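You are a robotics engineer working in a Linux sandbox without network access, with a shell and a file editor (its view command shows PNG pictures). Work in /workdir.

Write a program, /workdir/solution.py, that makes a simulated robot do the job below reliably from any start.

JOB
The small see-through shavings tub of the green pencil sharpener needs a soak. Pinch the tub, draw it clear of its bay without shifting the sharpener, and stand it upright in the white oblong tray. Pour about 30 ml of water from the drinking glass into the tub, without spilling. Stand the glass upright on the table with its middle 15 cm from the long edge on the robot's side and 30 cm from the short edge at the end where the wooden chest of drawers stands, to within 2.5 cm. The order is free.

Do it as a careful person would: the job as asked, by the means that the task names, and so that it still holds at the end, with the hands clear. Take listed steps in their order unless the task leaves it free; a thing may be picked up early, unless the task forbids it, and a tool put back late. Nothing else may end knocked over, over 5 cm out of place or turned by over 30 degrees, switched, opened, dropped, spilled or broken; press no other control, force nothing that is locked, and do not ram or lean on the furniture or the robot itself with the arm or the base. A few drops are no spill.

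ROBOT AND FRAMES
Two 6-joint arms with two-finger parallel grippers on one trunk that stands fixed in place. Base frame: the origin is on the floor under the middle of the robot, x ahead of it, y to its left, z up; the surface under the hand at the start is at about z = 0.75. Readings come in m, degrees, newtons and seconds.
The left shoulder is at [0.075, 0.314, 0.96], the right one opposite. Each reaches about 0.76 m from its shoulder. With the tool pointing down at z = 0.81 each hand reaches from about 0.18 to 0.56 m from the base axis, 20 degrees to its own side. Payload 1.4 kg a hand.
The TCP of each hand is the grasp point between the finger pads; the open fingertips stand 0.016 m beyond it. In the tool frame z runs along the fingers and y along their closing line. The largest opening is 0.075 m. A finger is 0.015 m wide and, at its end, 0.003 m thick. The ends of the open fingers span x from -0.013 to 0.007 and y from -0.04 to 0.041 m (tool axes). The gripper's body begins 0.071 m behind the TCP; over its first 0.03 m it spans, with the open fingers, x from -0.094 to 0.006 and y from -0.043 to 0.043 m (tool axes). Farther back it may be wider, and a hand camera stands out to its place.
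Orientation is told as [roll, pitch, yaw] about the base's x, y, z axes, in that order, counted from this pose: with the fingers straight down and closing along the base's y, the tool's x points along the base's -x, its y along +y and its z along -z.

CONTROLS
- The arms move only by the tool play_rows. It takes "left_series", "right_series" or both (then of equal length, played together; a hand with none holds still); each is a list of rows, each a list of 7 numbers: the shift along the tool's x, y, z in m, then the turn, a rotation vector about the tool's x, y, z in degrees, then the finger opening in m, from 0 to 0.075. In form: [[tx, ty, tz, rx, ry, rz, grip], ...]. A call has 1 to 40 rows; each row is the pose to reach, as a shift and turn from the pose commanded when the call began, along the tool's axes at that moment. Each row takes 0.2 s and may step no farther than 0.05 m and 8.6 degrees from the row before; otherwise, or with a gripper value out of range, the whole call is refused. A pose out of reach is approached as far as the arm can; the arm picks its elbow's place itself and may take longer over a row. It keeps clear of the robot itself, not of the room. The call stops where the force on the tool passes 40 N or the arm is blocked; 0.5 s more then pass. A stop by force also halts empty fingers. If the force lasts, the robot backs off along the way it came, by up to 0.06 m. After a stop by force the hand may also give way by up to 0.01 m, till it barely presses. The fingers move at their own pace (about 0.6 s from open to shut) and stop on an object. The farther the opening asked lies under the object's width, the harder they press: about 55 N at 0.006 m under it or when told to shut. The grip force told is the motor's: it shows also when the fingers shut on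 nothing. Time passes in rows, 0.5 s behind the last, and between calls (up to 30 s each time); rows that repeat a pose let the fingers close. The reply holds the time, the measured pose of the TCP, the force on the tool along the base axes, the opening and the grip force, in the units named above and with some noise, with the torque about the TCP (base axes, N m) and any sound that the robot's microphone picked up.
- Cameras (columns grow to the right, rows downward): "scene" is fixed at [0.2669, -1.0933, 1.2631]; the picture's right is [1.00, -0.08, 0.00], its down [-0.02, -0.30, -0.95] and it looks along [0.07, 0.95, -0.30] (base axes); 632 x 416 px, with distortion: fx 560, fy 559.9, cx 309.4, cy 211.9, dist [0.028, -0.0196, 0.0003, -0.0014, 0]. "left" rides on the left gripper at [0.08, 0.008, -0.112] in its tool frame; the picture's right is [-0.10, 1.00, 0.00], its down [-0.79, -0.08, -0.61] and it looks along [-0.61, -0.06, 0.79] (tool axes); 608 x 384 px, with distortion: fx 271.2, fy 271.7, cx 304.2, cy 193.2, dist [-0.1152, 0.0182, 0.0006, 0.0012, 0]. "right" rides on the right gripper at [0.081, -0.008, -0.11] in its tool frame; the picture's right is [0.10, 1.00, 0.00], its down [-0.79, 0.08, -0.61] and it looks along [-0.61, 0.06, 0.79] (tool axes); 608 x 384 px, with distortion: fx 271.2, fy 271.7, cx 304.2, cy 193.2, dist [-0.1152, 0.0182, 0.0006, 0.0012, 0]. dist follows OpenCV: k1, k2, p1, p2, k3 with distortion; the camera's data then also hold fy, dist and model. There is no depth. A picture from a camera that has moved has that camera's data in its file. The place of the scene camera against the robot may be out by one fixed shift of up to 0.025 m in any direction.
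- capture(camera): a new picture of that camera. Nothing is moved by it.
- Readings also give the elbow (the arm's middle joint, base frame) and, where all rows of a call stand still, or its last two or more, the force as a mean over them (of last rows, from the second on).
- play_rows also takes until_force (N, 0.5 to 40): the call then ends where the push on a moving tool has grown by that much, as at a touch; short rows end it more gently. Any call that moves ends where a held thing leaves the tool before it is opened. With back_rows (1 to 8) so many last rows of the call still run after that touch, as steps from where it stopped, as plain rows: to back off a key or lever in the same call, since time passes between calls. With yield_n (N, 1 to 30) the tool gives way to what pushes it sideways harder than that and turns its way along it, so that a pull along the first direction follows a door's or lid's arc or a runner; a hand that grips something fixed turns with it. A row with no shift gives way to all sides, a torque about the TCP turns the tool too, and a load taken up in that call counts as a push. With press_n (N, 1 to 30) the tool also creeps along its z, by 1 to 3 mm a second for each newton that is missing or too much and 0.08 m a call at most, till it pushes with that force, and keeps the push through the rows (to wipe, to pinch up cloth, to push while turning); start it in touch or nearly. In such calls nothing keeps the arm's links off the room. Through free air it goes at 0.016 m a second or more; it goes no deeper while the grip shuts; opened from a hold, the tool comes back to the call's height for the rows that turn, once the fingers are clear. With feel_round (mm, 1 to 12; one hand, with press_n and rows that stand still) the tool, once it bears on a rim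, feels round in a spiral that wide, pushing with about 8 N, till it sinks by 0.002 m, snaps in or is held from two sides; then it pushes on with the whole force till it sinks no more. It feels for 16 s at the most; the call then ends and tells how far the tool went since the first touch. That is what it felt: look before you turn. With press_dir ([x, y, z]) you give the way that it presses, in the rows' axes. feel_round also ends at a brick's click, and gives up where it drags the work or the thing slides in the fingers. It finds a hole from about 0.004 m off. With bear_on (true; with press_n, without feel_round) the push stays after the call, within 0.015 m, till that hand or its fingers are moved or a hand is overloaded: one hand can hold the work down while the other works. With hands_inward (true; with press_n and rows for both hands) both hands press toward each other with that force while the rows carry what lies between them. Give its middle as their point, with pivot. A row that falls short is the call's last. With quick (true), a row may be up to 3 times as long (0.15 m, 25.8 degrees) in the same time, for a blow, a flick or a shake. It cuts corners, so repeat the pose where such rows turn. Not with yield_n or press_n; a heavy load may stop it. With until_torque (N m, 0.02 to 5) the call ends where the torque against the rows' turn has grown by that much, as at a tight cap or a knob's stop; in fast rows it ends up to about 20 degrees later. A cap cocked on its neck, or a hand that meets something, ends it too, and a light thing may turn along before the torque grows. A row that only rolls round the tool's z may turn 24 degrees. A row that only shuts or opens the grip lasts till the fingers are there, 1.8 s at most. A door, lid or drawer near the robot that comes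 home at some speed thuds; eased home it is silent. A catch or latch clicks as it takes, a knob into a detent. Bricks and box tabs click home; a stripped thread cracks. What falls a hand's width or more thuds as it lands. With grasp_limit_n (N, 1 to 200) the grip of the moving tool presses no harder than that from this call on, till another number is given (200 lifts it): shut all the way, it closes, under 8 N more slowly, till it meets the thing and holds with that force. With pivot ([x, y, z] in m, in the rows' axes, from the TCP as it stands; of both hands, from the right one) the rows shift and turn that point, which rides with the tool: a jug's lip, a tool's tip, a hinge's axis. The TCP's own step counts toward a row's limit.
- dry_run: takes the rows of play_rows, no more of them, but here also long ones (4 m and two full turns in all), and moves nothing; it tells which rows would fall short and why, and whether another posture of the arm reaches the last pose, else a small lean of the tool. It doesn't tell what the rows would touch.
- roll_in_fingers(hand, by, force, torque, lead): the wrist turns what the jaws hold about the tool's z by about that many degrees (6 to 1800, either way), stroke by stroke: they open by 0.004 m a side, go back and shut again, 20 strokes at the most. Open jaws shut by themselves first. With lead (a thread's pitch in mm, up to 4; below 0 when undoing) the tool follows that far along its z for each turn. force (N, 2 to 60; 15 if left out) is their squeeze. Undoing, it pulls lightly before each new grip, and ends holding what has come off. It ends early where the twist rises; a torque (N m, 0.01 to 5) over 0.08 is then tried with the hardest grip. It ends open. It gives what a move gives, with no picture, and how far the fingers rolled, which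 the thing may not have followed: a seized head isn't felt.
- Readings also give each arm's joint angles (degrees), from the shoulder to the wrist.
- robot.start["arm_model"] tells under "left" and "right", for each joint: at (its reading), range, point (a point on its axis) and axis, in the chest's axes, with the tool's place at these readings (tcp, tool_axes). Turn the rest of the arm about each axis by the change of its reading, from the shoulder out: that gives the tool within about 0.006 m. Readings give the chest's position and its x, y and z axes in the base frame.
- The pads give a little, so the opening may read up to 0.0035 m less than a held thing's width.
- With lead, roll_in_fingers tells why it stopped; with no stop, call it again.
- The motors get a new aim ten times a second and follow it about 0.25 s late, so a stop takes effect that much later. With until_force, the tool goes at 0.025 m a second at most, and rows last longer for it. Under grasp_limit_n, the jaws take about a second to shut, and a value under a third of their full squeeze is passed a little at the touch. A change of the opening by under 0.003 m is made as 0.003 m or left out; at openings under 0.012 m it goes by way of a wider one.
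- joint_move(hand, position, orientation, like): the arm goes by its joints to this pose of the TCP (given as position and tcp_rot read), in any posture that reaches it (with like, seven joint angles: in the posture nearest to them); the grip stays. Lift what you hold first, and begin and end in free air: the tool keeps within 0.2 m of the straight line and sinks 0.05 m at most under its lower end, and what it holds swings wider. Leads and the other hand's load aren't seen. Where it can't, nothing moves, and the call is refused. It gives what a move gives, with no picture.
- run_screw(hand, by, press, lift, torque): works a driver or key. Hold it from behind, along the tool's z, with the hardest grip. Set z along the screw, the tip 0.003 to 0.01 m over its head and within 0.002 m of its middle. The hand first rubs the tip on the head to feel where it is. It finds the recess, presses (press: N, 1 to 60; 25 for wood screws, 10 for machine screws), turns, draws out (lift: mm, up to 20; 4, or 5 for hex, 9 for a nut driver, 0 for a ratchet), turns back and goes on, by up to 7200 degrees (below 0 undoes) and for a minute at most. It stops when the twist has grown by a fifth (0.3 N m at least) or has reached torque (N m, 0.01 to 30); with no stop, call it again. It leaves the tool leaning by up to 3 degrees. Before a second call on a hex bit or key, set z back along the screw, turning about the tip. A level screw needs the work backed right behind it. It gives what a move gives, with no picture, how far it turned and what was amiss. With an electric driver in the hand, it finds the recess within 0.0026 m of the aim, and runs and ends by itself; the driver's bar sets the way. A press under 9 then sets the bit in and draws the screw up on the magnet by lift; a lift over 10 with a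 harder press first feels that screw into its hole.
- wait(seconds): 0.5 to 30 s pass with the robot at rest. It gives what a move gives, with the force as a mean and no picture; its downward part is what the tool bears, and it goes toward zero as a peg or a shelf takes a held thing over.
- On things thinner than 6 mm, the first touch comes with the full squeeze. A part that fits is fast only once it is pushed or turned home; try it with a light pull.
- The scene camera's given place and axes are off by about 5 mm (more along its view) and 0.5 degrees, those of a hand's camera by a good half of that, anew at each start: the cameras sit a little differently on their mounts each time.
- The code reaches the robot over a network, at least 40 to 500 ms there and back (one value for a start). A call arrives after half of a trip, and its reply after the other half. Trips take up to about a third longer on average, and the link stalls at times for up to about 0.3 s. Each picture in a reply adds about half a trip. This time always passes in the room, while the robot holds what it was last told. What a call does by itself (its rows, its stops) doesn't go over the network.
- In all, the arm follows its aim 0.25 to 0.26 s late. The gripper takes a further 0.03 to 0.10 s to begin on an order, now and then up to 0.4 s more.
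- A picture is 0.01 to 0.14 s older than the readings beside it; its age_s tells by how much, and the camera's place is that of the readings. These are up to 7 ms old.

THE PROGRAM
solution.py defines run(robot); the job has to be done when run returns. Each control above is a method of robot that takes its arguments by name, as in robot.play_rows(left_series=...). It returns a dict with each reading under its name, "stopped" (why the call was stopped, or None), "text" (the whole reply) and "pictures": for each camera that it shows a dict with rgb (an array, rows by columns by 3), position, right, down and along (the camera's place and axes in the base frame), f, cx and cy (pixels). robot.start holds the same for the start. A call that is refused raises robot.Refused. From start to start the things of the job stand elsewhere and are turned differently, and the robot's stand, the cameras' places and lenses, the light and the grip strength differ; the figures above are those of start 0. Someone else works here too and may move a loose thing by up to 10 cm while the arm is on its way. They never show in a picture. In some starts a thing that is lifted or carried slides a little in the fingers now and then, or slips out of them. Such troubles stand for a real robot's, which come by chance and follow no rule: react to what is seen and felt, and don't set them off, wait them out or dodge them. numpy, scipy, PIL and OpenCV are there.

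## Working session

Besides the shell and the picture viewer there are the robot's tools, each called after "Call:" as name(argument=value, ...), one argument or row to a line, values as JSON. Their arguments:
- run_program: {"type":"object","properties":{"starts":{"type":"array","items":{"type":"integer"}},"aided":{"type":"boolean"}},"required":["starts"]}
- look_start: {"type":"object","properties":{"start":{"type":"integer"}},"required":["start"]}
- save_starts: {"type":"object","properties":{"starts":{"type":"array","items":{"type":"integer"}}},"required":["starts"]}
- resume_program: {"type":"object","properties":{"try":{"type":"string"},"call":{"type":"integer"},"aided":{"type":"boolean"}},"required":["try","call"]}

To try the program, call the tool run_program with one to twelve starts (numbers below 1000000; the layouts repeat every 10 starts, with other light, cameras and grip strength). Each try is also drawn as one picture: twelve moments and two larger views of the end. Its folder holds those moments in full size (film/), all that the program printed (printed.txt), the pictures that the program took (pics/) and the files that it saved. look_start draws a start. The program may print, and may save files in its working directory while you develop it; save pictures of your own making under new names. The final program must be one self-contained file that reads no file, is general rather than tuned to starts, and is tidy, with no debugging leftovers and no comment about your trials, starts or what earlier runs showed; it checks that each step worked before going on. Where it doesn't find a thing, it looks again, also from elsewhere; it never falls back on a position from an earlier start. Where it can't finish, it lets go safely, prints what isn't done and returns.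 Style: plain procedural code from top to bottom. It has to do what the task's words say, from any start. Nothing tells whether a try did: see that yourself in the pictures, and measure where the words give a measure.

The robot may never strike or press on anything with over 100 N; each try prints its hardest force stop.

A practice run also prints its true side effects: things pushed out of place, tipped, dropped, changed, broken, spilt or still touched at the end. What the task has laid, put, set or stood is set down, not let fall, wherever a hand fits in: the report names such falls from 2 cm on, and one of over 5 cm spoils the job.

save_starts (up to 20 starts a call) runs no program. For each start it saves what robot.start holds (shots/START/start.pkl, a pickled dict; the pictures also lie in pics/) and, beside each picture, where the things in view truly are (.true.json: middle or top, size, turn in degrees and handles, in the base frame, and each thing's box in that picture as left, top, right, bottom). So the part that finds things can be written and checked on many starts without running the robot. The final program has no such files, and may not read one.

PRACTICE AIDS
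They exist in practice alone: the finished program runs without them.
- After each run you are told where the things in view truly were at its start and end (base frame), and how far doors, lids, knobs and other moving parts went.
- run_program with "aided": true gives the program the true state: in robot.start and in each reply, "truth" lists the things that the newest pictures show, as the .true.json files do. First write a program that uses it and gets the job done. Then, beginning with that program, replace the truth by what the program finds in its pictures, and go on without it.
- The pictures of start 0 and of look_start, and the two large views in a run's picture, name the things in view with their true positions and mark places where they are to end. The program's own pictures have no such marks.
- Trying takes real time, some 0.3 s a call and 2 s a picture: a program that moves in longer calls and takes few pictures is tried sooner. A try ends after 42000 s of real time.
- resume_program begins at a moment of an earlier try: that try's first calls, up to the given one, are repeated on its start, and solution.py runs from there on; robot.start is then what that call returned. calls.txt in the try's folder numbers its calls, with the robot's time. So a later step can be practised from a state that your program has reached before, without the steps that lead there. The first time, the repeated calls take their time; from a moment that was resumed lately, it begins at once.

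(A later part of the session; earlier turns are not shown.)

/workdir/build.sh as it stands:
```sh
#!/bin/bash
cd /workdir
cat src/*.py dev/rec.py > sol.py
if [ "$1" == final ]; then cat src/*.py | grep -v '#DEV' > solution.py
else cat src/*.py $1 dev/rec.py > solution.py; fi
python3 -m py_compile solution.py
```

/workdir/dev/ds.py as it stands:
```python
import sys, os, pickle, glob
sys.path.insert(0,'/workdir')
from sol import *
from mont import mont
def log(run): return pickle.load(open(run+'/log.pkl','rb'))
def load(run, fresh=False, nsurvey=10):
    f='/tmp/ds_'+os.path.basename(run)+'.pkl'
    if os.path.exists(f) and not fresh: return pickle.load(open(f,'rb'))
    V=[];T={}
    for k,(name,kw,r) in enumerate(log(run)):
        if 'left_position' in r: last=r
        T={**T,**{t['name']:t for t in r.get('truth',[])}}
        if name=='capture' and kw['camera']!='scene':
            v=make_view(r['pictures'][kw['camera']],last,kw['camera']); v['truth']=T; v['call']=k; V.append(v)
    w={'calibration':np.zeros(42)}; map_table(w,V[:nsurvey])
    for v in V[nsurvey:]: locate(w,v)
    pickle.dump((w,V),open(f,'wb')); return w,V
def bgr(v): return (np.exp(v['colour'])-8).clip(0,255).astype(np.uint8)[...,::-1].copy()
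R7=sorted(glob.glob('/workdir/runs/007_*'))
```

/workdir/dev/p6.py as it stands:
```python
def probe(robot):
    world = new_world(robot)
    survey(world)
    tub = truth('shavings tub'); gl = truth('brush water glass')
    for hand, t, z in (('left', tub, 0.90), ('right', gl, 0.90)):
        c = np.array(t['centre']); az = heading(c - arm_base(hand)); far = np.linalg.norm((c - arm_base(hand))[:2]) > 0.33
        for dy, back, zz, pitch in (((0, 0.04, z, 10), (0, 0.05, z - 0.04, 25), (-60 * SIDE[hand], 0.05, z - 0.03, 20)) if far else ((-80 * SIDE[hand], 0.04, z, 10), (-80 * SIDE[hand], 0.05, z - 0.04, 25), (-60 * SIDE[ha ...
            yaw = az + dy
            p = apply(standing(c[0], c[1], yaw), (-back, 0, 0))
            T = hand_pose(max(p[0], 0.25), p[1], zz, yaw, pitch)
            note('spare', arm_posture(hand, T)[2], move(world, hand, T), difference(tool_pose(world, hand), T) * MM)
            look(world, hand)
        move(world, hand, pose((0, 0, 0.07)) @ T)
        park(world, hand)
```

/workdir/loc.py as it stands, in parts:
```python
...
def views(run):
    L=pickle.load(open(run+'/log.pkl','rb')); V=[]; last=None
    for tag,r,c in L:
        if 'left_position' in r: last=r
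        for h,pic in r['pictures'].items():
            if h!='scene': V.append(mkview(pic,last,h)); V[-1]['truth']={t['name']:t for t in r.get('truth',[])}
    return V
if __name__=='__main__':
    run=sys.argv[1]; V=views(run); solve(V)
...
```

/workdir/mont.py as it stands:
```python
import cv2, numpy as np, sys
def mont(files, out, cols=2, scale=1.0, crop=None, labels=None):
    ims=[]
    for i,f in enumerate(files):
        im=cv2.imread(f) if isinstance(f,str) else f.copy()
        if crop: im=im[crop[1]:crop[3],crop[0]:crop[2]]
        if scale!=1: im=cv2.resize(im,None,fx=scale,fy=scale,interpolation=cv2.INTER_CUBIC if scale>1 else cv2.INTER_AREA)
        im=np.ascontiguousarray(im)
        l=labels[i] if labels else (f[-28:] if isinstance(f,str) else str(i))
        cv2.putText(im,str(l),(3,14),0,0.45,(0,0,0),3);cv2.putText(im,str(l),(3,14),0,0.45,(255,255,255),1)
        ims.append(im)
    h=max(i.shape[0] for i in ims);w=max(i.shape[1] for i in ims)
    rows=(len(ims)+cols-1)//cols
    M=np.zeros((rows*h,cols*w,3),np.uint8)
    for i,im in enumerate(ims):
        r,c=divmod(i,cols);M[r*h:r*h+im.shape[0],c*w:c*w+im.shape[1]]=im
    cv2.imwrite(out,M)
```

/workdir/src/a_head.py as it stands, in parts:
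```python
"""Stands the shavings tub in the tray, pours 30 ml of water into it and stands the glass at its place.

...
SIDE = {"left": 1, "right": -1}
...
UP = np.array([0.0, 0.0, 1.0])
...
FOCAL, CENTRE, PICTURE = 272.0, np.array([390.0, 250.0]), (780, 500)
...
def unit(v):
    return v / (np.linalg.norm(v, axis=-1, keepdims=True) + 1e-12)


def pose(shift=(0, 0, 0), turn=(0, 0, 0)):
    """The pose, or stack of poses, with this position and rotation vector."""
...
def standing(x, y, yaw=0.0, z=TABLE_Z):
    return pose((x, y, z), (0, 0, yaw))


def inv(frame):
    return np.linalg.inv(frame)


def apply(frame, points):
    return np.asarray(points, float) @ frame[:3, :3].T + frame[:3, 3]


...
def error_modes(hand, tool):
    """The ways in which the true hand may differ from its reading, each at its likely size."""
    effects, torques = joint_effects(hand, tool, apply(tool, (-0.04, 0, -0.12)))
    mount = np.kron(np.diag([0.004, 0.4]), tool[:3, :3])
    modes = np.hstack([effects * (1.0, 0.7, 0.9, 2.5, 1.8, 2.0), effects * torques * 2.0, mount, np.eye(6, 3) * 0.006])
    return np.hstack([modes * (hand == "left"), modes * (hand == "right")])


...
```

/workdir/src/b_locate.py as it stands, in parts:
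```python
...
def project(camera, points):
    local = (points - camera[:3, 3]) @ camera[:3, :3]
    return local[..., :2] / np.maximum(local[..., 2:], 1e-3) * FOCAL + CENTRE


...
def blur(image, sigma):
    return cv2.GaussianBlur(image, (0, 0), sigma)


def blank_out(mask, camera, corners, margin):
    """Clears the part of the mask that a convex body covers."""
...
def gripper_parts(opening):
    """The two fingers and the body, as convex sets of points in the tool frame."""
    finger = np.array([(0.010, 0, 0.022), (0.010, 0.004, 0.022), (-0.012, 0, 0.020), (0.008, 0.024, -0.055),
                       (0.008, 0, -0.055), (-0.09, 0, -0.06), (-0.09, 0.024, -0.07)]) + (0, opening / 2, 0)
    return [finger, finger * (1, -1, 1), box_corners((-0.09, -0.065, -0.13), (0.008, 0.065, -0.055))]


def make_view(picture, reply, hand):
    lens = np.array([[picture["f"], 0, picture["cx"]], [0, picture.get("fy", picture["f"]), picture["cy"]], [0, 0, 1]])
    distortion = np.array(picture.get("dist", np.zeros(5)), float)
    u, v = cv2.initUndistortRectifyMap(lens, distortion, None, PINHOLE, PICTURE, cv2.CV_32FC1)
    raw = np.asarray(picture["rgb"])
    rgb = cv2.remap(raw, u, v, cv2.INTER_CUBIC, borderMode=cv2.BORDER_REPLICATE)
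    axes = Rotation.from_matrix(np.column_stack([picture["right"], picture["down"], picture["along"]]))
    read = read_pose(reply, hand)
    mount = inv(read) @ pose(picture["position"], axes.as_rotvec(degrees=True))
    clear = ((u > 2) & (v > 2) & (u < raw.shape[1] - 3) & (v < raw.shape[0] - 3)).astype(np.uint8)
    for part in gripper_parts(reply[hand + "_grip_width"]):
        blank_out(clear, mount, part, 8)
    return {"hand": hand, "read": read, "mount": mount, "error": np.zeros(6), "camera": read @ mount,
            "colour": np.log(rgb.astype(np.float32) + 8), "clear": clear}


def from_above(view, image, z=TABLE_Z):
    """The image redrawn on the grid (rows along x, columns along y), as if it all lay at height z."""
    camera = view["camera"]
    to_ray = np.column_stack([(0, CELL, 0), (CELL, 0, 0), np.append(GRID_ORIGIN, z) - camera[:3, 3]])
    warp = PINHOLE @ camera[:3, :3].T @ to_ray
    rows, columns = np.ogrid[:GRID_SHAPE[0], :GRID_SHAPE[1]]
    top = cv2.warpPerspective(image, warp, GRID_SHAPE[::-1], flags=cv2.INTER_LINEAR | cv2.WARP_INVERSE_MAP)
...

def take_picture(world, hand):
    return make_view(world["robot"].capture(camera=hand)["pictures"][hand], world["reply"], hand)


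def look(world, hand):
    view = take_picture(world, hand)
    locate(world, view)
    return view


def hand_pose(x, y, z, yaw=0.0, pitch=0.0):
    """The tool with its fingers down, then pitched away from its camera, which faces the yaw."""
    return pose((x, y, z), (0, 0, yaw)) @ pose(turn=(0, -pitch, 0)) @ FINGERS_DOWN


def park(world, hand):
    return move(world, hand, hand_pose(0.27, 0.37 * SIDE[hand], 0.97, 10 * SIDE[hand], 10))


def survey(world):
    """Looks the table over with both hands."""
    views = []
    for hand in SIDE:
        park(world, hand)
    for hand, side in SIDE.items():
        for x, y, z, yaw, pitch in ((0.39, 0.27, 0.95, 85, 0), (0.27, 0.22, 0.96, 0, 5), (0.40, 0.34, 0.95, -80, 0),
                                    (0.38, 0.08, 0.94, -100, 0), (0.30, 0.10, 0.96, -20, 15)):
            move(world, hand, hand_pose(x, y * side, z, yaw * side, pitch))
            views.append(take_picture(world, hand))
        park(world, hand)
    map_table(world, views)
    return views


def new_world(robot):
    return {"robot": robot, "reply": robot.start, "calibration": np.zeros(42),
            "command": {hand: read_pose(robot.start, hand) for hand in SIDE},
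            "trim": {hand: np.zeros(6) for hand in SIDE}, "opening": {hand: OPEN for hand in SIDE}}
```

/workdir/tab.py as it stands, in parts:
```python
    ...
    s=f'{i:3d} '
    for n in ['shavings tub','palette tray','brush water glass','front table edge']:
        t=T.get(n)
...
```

View /workdir/v/a.png

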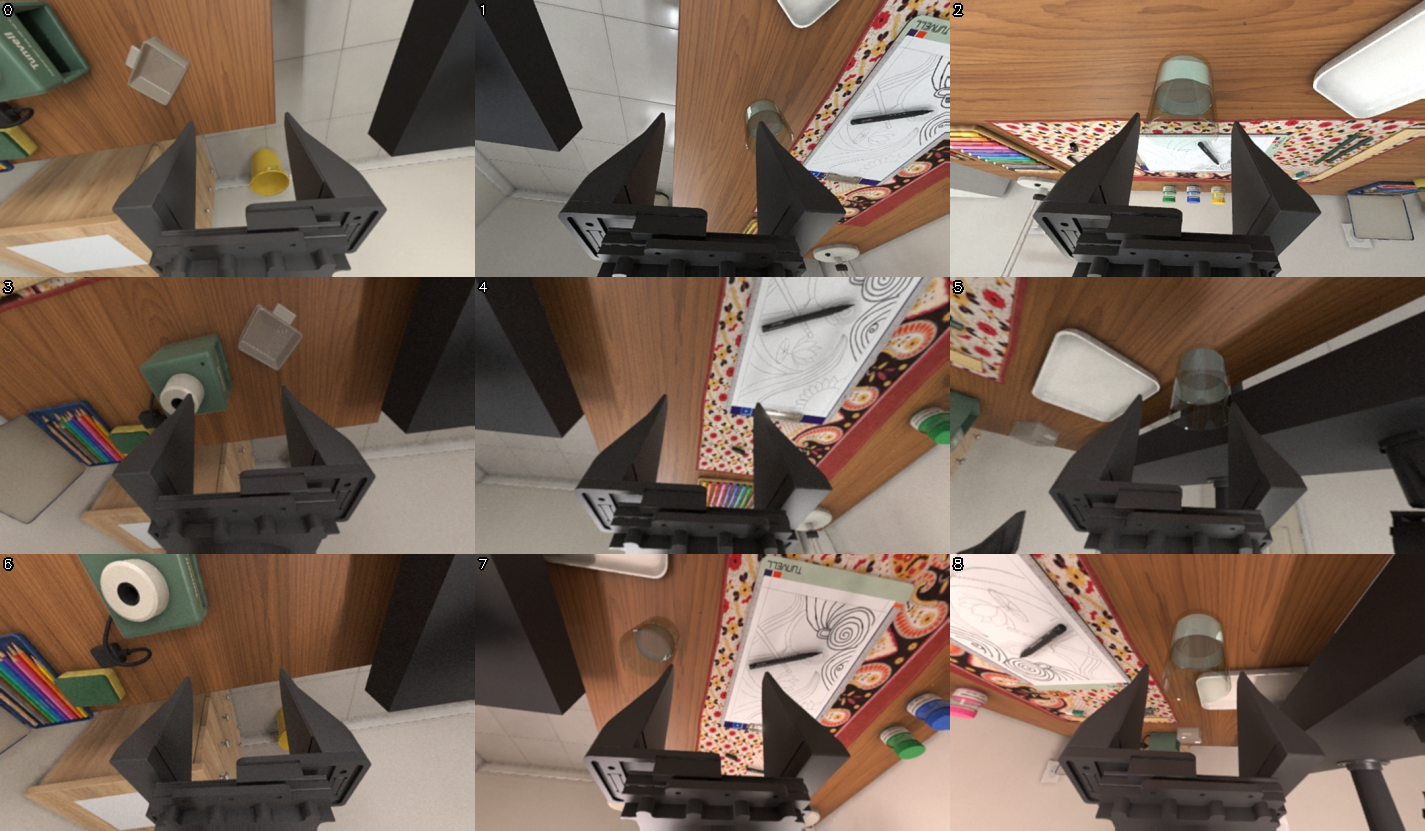

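```bash
cd /workdir
cat > dev/t2.py <<'E'
from ds import *
# finger silhouettes from the brightest value over the survey views
out={}
for run in R7+sorted(glob.glob('/workdir/runs/003_*'))[:0]:
    w,V=load(run)
    for h in SIDE:
        vs=[v for v in V if v['hand']==h]; M=vs[0]['mount']
        S=np.stack([np.exp(v['colour'][...,0])-0.6*np.exp(v['colour'][...,2]) for v in vs]).mean(0)
        for s in (-1,1):
            tip=project(M,np.array([0.007,s*0.039,0.018])); prof=[]
            for row in range(int(tip[1])-20,int(tip[1])+100):
                t=(row-tip[1]); mid=tip[0]+s*t*0.45+(0.1*t if h=='right' else -0.1*t)*-1
                a,b=int(mid-25-max(t,0)*.6),int(mid+25+max(t,0)*.6); line=cv2.GaussianBlur(S[row:row+1,a:b],(0,0),0.5)[0]
                dark=np.percentile(S[int(tip[1])+25:int(tip[1])+45,int(tip[0])-30:int(tip[0])+30],15)
                thr=(dark+min(line[:6].mean(),line[-6:].mean()))/2; k=np.where(line<thr)[0]
                if len(k)==0 or k[0]==0 or k[-1]==len(line)-1: continue
                l=k[0]-(thr-line[k[0]])/(line[k[0]-1]-line[k[0]]); r=k[-1]+(thr-line[k[-1]])/(line[k[-1]+1]-line[k[-1]])
                prof.append((row,a+l,a+r))
            prof=np.array(prof); ray=lambda px:np.c_[(px-CENTRE)/FOCAL,np.ones(len(px))]@M[:3,:3].T
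            inner=ray(prof[:,[2 if s<0 else 1,0]]); outer=ray(prof[:,[1 if s<0 else 2,0]]); c=M[:3,3]
            I=c+inner*(0.007-c[0])/inner[:,:1]; O=c+outer*(0.007-c[0])/outer[:,:1]
            out.setdefault((h,s),[]).append((I,O))
zs=np.array([1,3,6,10,15,20,30,40,50,60])/1000
for k,L in out.items():
    tipz=np.array([O[0,2] for I,O in L]); print(k,'tip z',(tipz*1000).round(1),'y',np.array([(I[2,1]+O[2,1])*500 for I,O in L]).round(1))
    for j,n in ((0,'in '),(1,'out')): print('  ',n,np.median([np.interp(zs,P[1][0,2]-P[j][:,2],P[j][:,1]) for P in L],0).round(4)*1000)
w,V=load(R7[1]); im=bgr(V[5])[150:400,200:600]; im2=bgr(V[0])[150:400,200:600]
mont([im,im2],'/workdir/v/a.png',2,1.7)
E
python3 dev/t2.py
```

```text
('left', -1) tip z [14.1 12.2  8.8  7.4 22.3  8.2 14.6  8.4] y [-36.6 -36.2 -38.9 -43.  -40.7 -34.  -38.5 -40.4]
   in  [-37.4 -36.5 -35.5 -34.  -32.2 -31.1 -28.9 -26.7 -25.  -23.4]
   out [-40.6 -41.  -41.5 -42.2 -43.  -43.9 -46.7 -50.7 -55.  -58.4]
('left', 1) tip z [14.4 12.2  7.9  6.9 22.8  7.5 15.4  6.8] y [40.  40.9 36.4 32.  39.7 40.6 38.3 32.7]
   in  [37.8 37.1 36.4 35.5 34.5 33.8 32.3 31.1 30.  28.8]
   out [40.2 40.7 42.2 42.  43.  43.8 46.4 50.7 54.8 59.1]
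('right', -1) tip z [22.6 11.7 14.5 12.9  5.4 11.8 17.7 16.4] y [-39.  -39.7 -39.  -42.3 -36.7 -42.2 -39.7 -34.9]
   in  [-37.7 -37.2 -36.5 -35.5 -34.4 -33.6 -32.2 -30.9 -29.8 -28.8]
   out [-41.  -41.3 -41.9 -42.6 -43.5 -44.3 -47.1 -51.3 -55.5 -59.6]
('right', 1) tip z [22.8 12.6 14.8 12.   5.4 11.2 19.  18.5] y [39.  38.7 36.  35.6 34.7 33.9 41.4 43.5]
   in  [36.2 35.1 34.  32.6 31.  29.7 27.8 25.8 24.  22.3]
   out [39.1 39.5 40.  40.7 41.6 42.5 45.  50.8 55.1 58.5]
```

View /workdir/v/a.png

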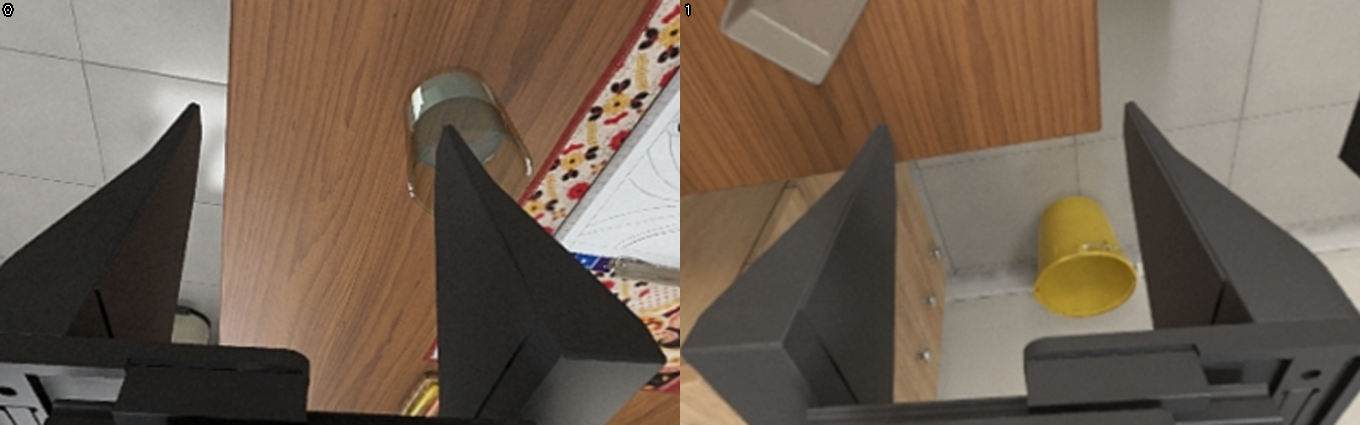

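```bash
cd /workdir; cat > src/c_fit.py <<'E'

# ---------------------------------------------------------------- fitting outlines to pictures

def edge_fields(view):
    """The view's edges, sharp and blurred. Each pixel: twice the edge's direction as a vector, and visibility."""
    if "edges" not in view:
        mix = np.float32([[0.45, 0.8, 0.5], [0.25, -0.8, 0.0], [0.1, 0.0, -0.5]])
        smooth = blur(view["colour"] @ mix, 0.9)
        du, dv = (cv2.Sobel(smooth, -1, *order, scale=1 / 8) for order in ((1, 0), (0, 1)))
        energy = (du * du + dv * dv).sum(2)
        scale = view["clear"] / (0.6 * energy + 0.8 * blur(energy, 3) + 0.02 ** 2)
        field = np.dstack([(dv * dv - du * du).sum(2) * scale, -2 * (du * dv).sum(2) * scale, view["clear"]])
        view["edges"] = blur(field, 0.5), blur(field, 2.5)
    return view["edges"]


def sample(image, pixels):
    pixels = pixels.clip(-9, 9999).astype(np.float32)
    return cv2.remap(image, pixels[..., 0], pixels[..., 1], cv2.INTER_LINEAR)


def edge_support(view, frames, points, tangents, blurred=False):
    """How well edges follow an outline at each of its points, and whether the point is in sight.

    The outline is given in its own frame; frames is a stack of poses to try it at.
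    """
    local = inv(view["camera"]) @ frames
    turn = local[:, :3, :3].transpose(0, 2, 1)
    at, along = points @ turn + local[:, None, :3, 3], tangents @ turn
    ray = at[..., :2] / np.maximum(at[..., 2:], 1e-3)
    u, v = np.moveaxis(along[..., :2] - ray * along[..., 2:], -1, 0)
    edge = sample(edge_fields(view)[blurred], ray * FOCAL + CENTRE)
    return (edge[..., 0] * (u * u - v * v) + edge[..., 1] * 2 * u * v) / (u * u + v * v + 0.01), edge[..., 2]


def strokes(lines, spacing):
    """Points along straight lines, and their tangents."""
    points, tangents = [], []
    for a, b in np.array(lines, float):
        count = max(1, round(np.linalg.norm(b - a) / spacing))
        points += [a + (b - a) * (k + 0.5) / count for k in range(count)]
        tangents += [unit(b - a)] * count
    return np.array(points), np.array(tangents)


def best_fit(score, spread, rounds=18, tries=240):
    """The parameters, of about the size of spread, that score(parameters, blurred) likes best."""
    random = np.random.default_rng(0)
    mean, covariance = np.zeros(len(spread)), np.eye(len(spread))
    for k in range(rounds):
        guesses = random.multivariate_normal(mean, covariance, tries)
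        guesses[0] = mean
        merit = score(guesses * spread, k < rounds // 4) - 0.002 * (guesses ** 2).sum(1)
        best = guesses[np.argsort(-merit)[:tries // 12]]
        covariance = 0.3 * covariance + 0.7 * (best - mean).T @ (best - mean) / len(best)
        mean = best.mean(0)
    return mean * spread


def camera_offset(views):
    """How far a hand's camera sits from its given place, judged by where it sees the open fingers."""
    outer = [(0.007, y, z) for y, z in ((0.0375, 0.015), (0.040, 0.015), (0.0436, -0.005), (0.0463, -0.015), (0.059, -0.045))]
    inner = [(x, 0.0375, z) for x, z in ((0.005, 0.015), (-0.005, 0.0127), (-0.010, 0.0075), (-0.025, -0.0154))]
    lines = np.array([line for edge in (outer, inner) for line in zip(edge, edge[1:])])
    outline = strokes([*lines, *(lines * (1, -1, 1))], 0.003)

    def score(shifts, blurred):
        return np.mean([edge_support(view, view["read"] @ pose(-shifts), *outline, blurred)[0] for view in views], (0, 2))

    return pose(best_fit(score, [0.004] * 3))

E
python3 - <<'E'
s=open('/workdir/src/b_locate.py').read()
s=s.replace('''def make_view(picture, reply, hand):''','''def make_view(picture, reply, hand, offset):''')
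s=s.replace('''mount = inv(read) @ pose(''','''mount = offset @ inv(read) @ pose(''')
s=s.replace('''    for part in gripper_parts(reply[hand + "_grip_width"]):
        blank_out(clear, mount, part, 8)
    return {"hand": hand, "read": read, "mount": mount, "error": np.zeros(6), "camera": read @ mount,
            "colour": np.log(rgb.astype(np.float32) + 8), "clear": clear}
''','''    return {"hand": hand, "read": read, "mount": mount, "error": np.zeros(6), "camera": read @ mount,
            "colour": np.log(rgb.astype(np.float32) + 8), "clear": clear}


def view_past_gripper(world, picture, reply, hand):
    view = make_view(picture, reply, hand, world["camera offset"][hand])
    for part in gripper_parts(reply[hand + "_grip_width"]):
        blank_out(view["clear"], view["mount"], part, 4)
    return view
''')
s=s.replace('''    finger = np.array([(0.010, 0, 0.022), (0.010, 0.004, 0.022), (-0.012, 0, 0.020), (0.008, 0.024, -0.055),
                       (0.008, 0, -0.055), (-0.09, 0, -0.06), (-0.09, 0.024, -0.07)]) + (0, opening / 2, 0)''',
'''    finger = np.array([(0.007, 0, 0.016), (0.007, 0.003, 0.016), (-0.006, 0, 0.014), (0.007, 0.024, -0.050),
                       (0.007, 0.024, -0.065), (0.007, 0, -0.065), (-0.07, 0, -0.065)]) + (0, opening / 2, 0)''')
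s=s.replace("(0.008, 0.065, -0.055))]","(0.007, 0.065, -0.058))]")
s=s.replace('''def take_picture(world, hand):
    return make_view(world["robot"].capture(camera=hand)["pictures"][hand], world["reply"], hand)
''','''def take_picture(world, hand):
    return world["robot"].capture(camera=hand)["pictures"][hand], world["reply"], hand
''').replace('''    view = take_picture(world, hand)
    locate''','''    view = view_past_gripper(world, *take_picture(world, hand))
    locate''')
a=s.index('def hand_pose'); open('/workdir/src/b_locate.py','w').write(s[:a].rstrip()+'\n\n')
t=s[a:]
t=t.replace('''    for hand, side in SIDE.items():
''','''    for hand, side in SIDE.items():
        shots = []
''').replace('''            views.append(take_picture(world, hand))
        park(world, hand)
''','''            shots.append(take_picture(world, hand))
        park(world, hand)
        world["camera offset"][hand] = camera_offset([make_view(*shot, np.eye(4)) for shot in shots])
        views += [view_past_gripper(world, *shot) for shot in shots]
''').replace('"calibration": np.zeros(42),','"calibration": np.zeros(42), "camera offset": {},')
open('/workdir/src/e_job.py','w').write('\n'+t)
s=open('/workdir/src/a_head.py').read().replace('np.diag([0.004, 0.4])','np.diag([0.001, 0.4])');open('/workdir/src/a_head.py','w').write(s)
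s=open('/workdir/dev/ds.py').read()
s=s.replace("v=make_view(r['pictures'][kw['camera']],last,kw['camera']); v['truth']=T; v['call']=k; V.append(v)","V.append(((r['pictures'][kw['camera']],last,kw['camera']),T,k))")
s=s.replace("    w={'calibration':np.zeros(42)}; map_table","    w={'calibration':np.zeros(42),'camera offset':{h:camera_offset([make_view(*s,np.eye(4)) for s,_,_ in V[:nsurvey] if s[2]==h]) for h in SIDE}}\n    V=[dict(view_past_gripper(w,*s),truth=T,call=k) for s,T,k in V]\n    map_table")
s+='''
def draw(v,items,im=None,scale=1):
    im=bgr(v) if im is None else im
    if scale!=1: im=cv2.resize(im,None,fx=scale,fy=scale,interpolation=cv2.INTER_CUBIC)
    for P,c in items:
        for p in (project(v['camera'],P)+.5)*scale-.5:
            if abs(p).max()<9999: cv2.circle(im,(int(p[0]*8),int(p[1]*8)),9,c,-1,cv2.LINE_AA,3)
    return im
def crop(v,im,P,s,scale=1):
    c=(project(v['camera'],np.array(P,float))*scale).clip(0,9999); return cv2.getRectSubPix(im,(int(2*s*scale),)*2,(float(int(c[0]))+.5,float(int(c[1]))+.5))
'''
open('/workdir/dev/ds.py','w').write(s)
E
./build.sh; cat > dev/t3.py <<'E'
from ds import *
def rect(a,b,z,r): return [((-a+r,s*b,z),(a-r,s*b,z)) for s in(-1,1)]+[((s*a,-b+r,z),(s*a,b-r,z)) for s in(-1,1)]
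def seg(lines,n=8):
    L=np.array(lines,float); t=(np.arange(n)+.5)/n
    return (L[:,:1]+(L[:,1:]-L[:,:1])*t[:,None]).reshape(-1,3),np.repeat(unit(L[:,1]-L[:,0]),n,0)
def fit(V,base,shape,spread):
    def sc(X,bl):
        fr=base@pose(np.c_[X[:,:2],0*X[:,0]],X[:,2:3]*UP); S=[shape(x[3:]) for x in X]; P=np.array([s[0] for s in S]);T=np.array([s[1] for s in S])
        return np.mean([edge_support(v,fr,P,T,bl)[0].mean(1) for v in V],0)
    x=best_fit(sc,np.array(spread),rounds=24); return x,sc(x[None],False)[0],base@standing(*x[:3],0)
tray=lambda d:seg(rect(.1+d[0],.07+d[1],.015+d[2],.02))
def tub(d):
    a,b,h=.038+d[0],.031+d[1],.04+d[2]; a2,b2=a+d[3],b+d[3]; zt=.036+d[4]; e=-b-.016+d[5]; w=.014+d[6]
    return seg(rect(a,b,h,.004)+rect(a2,b2,0.0005,.004)+[((s*(a2-.001),t*(b2-.001),0.002),(s*(a-.001),t*(b-.001),h)) for s in(-1,1) for t in(-1,1)]+[((-w,e,zt),(w,e,zt)),((-w,e,zt),(-w,-b,zt)),((w,e,zt),(w,-b,zt))])
ims=[]
for run in R7:
    w,V=load(run,True); T=V[0]['truth']|V[4]['truth']
    print(run[-8:],[(w['camera offset'][h][:3,3]*1000).round(1) for h in SIDE])
    t=T['palette tray']; x,s,fr=fit(V[:10],standing(*t['centre'][:2],t['yaw']),tray,[.008,.008,2,.003,.003,.003]); print('  tray',(x*1000).round(1),round(s,2))
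    t=V[10]['truth']['shavings tub']; x,s,fr=fit(V[10:13],standing(*t['centre'][:2],t['yaw'])@pose((0,.008,0)),tub,[.006,.006,2,.002,.002,.002,.002,.003,.002,.002]); print('  tub',(x*1000).round(1),round(s,2))
    if len(ims)<6:
        v=V[11+len(ims)%2]; im=bgr(v); im[v['clear']==0]//=2; ims.append(crop(v,draw(v,[(apply(fr,tub(x[3:])[0]),(0,255,0))],im,3),fr[:3,3]+[0,0,.03],75,3))
    x,s,fr=fit(V[:10],np.eye(4),lambda d:seg([((.17+d[0],-.4,.8+d[1]),(.17+d[0],.4,.8+d[1])),((.17+d[0],-.4,.86+d[2]),(.17+d[0],.4,.86+d[2]))]+[((.17+d[0],s*(.43+d[3]),.8+d[1]),(.17+d[0],s*(.43+d[3]),.86+d[2])) for s in(-1,1)]+[((.17+d[0],s*(.43+d[3]),.86+d[2]),(.05,s*(.43+d[3]),.86+d[2])) for s in(-1,1)],20),[1e-5,.005,1,.01,.01,.01,.01]); print('  beam',(x*1000).round(1),round(s,2))
mont(ims,'/workdir/v/a.png',3)
E
python3 dev/t3.py
```

```text
7_start0 [array([ 4.1, -2. ,  2.5]), array([ 0.1, -0.2, -8. ])]
  tray [ 10.3   4.  254.9   0.9   1.4  -1.6] 0.42
  tub [  10.2    6.  -529.2    0.1    0.8   -0.7    0.1   -8.9    2.3    2.4] 0.57
  beam [ -0.   -2.4 -88.1   1.9  -5.3  -1.9  12.7] 0.11
7_start1 [array([1.3, 0.6, 1.3]), array([-0.1,  0.9,  3. ])]
  tray [  -6.5   -7.5 -437.1    0.9    1.    -0.6] 0.55
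  tub [  -6.6    3.3 -502.3    0.1    0.5   -0.4   -0.1    5.3   -0.4   -2.4] 0.52
  beam [   0.    -0.8 -260.1  -16.8   -4.2   -0.9    3.6] 0.13
_start15 [array([-0.3, -0.7,  2.7]), array([ 2.3,  0.8, -4.9])]
  tray [ -12.6   -2.5 -633.2    1.     1.1    0.3] 0.51
  tub [ -7.4  12.  823.7   0.1   0.6  -0.1  -0.1  -8.8   1.4   1.9] 0.64
  beam [   0.     1.9 -173.7    5.    -4.9   -1.4    4.5] 0.12
_start16 [array([0.8, 3.7, 2. ]), array([-0.2,  3.1,  2.4])]
  tray [  -5.7    7.1 1156.3    1.2    1.    -0.2] 0.58
  tub [ -7.8  -5.  990.6   0.2   0.6  -0.4  -0.1  -9.7   1.5   2.4] 0.69
  beam [ -0.    1.7 885.1  -3.6  -4.4  -1.5   4. ] 0.11
7_start2 [array([ 2.8,  2. , -5.1]), array([ 7.4,  0.5, -1.4])]
  tray [   1.3    1.3 -506.7    2.1    1.4    0.1] 0.59
  tub [    4.1     3.3 -1122.7    -2.2     0.4    -0.6    -0.8    -5.1     1.8    -0.8] 0.18
  beam [  -0.     0.5 -316.4   -7.1   -4.1   -0.7    5.5] 0.12
7_start4 [array([ 6. , -0. ,  2.3]), array([2.3, 4.4, 0.5])]
  tray [  -2.3    1.2 -349.6    1.     0.7   -0.4] 0.62
  tub [ -0.3  -0.7 219.9  -0.1   0.9  -0.1   0.   -8.8   2.4   2.1] 0.63
  beam [  -0.     1.  -333.6   -9.7   -4.1   -0.7    4.2] 0.13
7_start7 [array([ 2.9,  2.6, -2. ]), array([-2. , -0.4,  1.3])]
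  tray [ -4.2  -4.4 103.6   1.2   0.8  -0.3] 0.62
  tub [ -1.9 -11.6 923.3   0.1   0.8  -0.5  -0.2  -9.4   0.7   2.2] 0.68
  beam [ -0.   -2.3 622.9 -14.2  -4.9  -1.3   5.1] 0.12
7_start9 [array([ 4.8,  2. , -0.1]), array([-0.6, -5.4, -2.2])]
  tray [ -7.2   0.2 355.1  -3.9   0.9   0.4] 0.35
  tub [-11.7   1.  301.5   0.1   0.2  -1.1   0.2   5.   -3.    2.5] 0.55
  beam [  0.    0.3 -48.8 -18.8  -3.6  -0.7   3.7] 0.13
```

View /workdir/v/a.png

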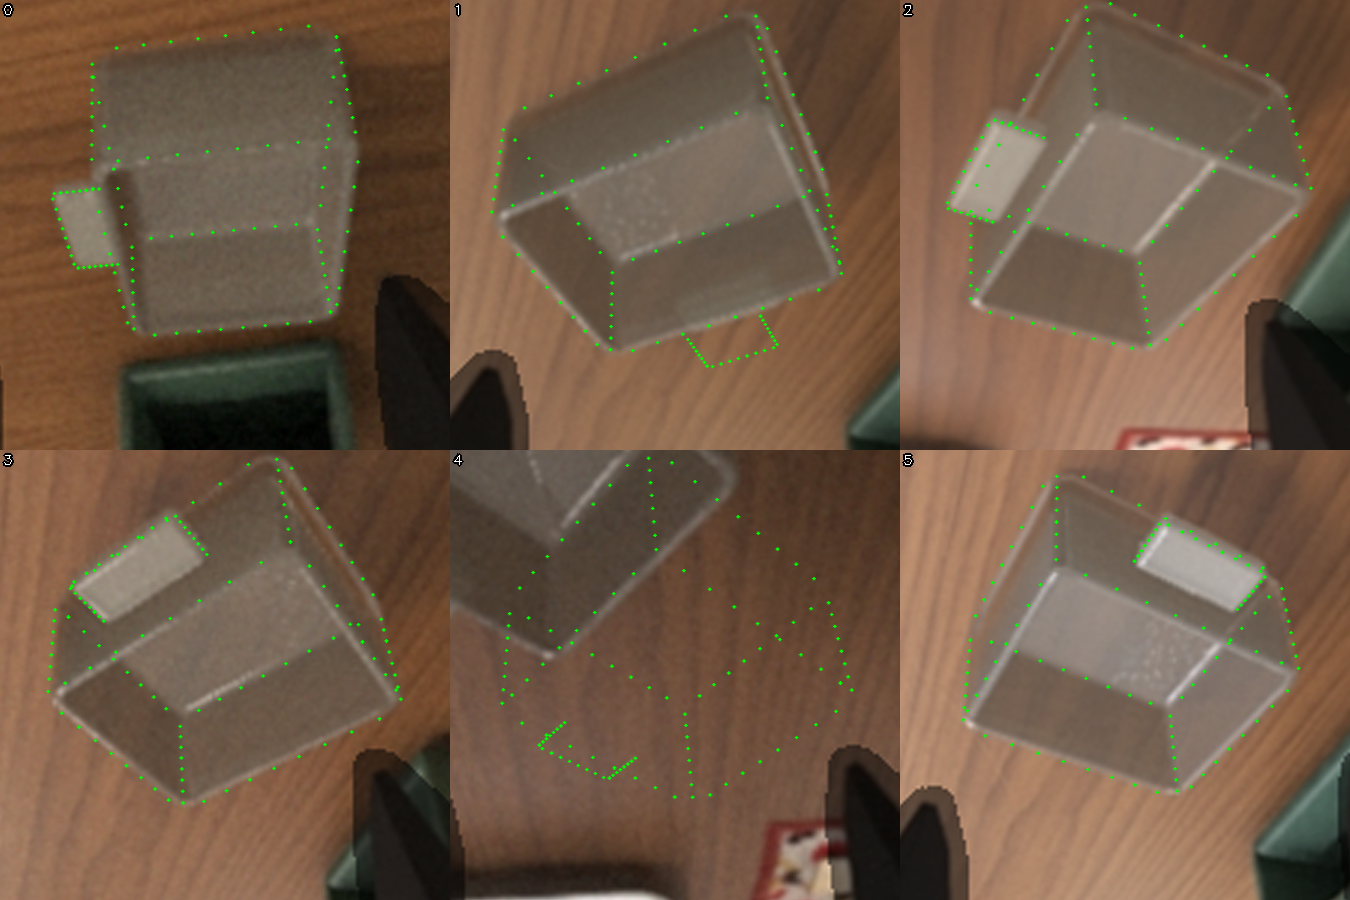

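```bash
cd /workdir
cat > dev/t4.py <<'E'
from ds import *
A=np.radians(np.arange(0,360,10)+5)
def outline(v,fr,D):
    # D: r_out0, r_out1, r_in0, slope, floor, level, top
    eye=(inv(fr)@v['camera'][:,3])[:,:3]; az=np.arctan2(eye[:,1],eye[:,0])[:,None]; dist=np.hypot(eye[:,0],eye[:,1])[:,None]
    def arc(r,z,a):
        a=az+a; return np.stack([r*np.cos(a),r*np.sin(a),z+0*a],-1),np.stack([-np.sin(a),np.cos(a),0*a],-1)
    def sides(r0,k,z0,z1,n):
        t=np.tile((np.arange(n)+.5)/n,2); z=z0+(z1-z0)*t; a=az+np.arccos(((r0+k*eye[:,2:])/dist).clip(-1,1))*np.repeat([1,-1],n); r=r0+k*z
        return np.stack([r*np.cos(a),r*np.sin(a),z+0*a],-1),np.stack([k*np.cos(a),k*np.sin(a),1+0*a],-1)
    ro0,ro1,ri,k,fl,lv,top=[D[:,i:i+1] for i in range(7)]; near=np.radians(np.arange(-65,66,10))
    P=[arc(ri+k*lv,lv,A),arc(ri+k*fl,fl,near),sides(ri,k,fl,lv,8),arc(ro0,0*fl+.001,near),sides(ro0,(ro1-ro0)/top,0*fl+.003,top,12),arc(ro1,top,A)]
    return np.concatenate([p[0] for p in P],1),np.concatenate([p[1] for p in P],1),np.cumsum([p[0].shape[1] for p in P])[:-1]
D0=np.array([.030,.036,.027,.07,.007,.038,.085])
if __name__=='__main__':
  ims=[]
  for run in R7:
    w,V=load(run); t=V[13]['truth']['brush water glass']; base=standing(*t['centre'][:2]); vs=V[13:16]
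    def sc(X,bl):
        fr=base@pose(np.c_[X[:,:2],0*X[:,0]])
        return np.mean([edge_support(v,fr,*outline(v,fr,D+X[:,2:])[:2],bl)[0].mean(1) for v in vs],0)
    D=D0.copy()
    for sp in ([.008,.008,.001,.001,.001,.001,.001,.008,.0001],[.001,.001,.001,.001,.001,.01,.001,.001,.001]):
        x=best_fit(sc if sp[0]>.002 else lambda X,b:sc(X,False),np.array(sp),rounds=28,tries=400); base=base@standing(*x[:2],0,0); D=D+x[2:]
    parts=np.mean([[p.mean() for p in np.split(edge_support(v,base[None],*outline(v,base[None],D[None])[:2])[0][0],outline(v,base[None],D[None])[2])] for v in vs],0)
    print(run[-8:],(D*1000).round(1),parts.round(2))
    if len(ims)<6:
        v=V[13+len(ims)%3]; ims.append(crop(v,draw(v,[(apply(base,outline(v,base[None],D[None])[0][0]),(0,255,0))],None,3.5),base[:3,3]+[0,0,.045],64,3.5))
  mont(ims,'/workdir/v/a.png',3)
E
python3 dev/t4.py
```

```text
7_start0 [28.5 37.5 29.6 61.9  4.4 41.  84.5] [0.78 0.95 0.75 0.86 0.52 0.24]
7_start1 [28.4 37.6 29.5 64.9  4.3 41.2 85.4] [0.83 0.85 0.63 0.79 0.49 0.27]
_start15 [28.  37.4 29.5 66.4  4.7 38.  84.9] [0.82 0.96 0.66 0.89 0.5  0.34]
_start16 [28.6 37.1 29.5 63.9  4.  45.4 84.9] [0.72 0.95 0.72 0.88 0.58 0.28]
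7_start2 [28.3 37.9 29.4 65.2  4.4 48.6 85.6] [0.63 0.9  0.61 0.81 0.44 0.27]
7_start4 [28.5 37.5 29.6 61.8  4.1 49.5 85.2] [0.79 0.91 0.67 0.84 0.56 0.33]
7_start7 [27.9 37.7 29.5 68.8  5.3 40.4 85.1] [0.74 0.87 0.66 0.8  0.59 0.35]
7_start9 [28.3 37.3 29.5 66.9  4.7 40.  85.4] [0.81 0.95 0.71 0.87 0.53 0.36]
```

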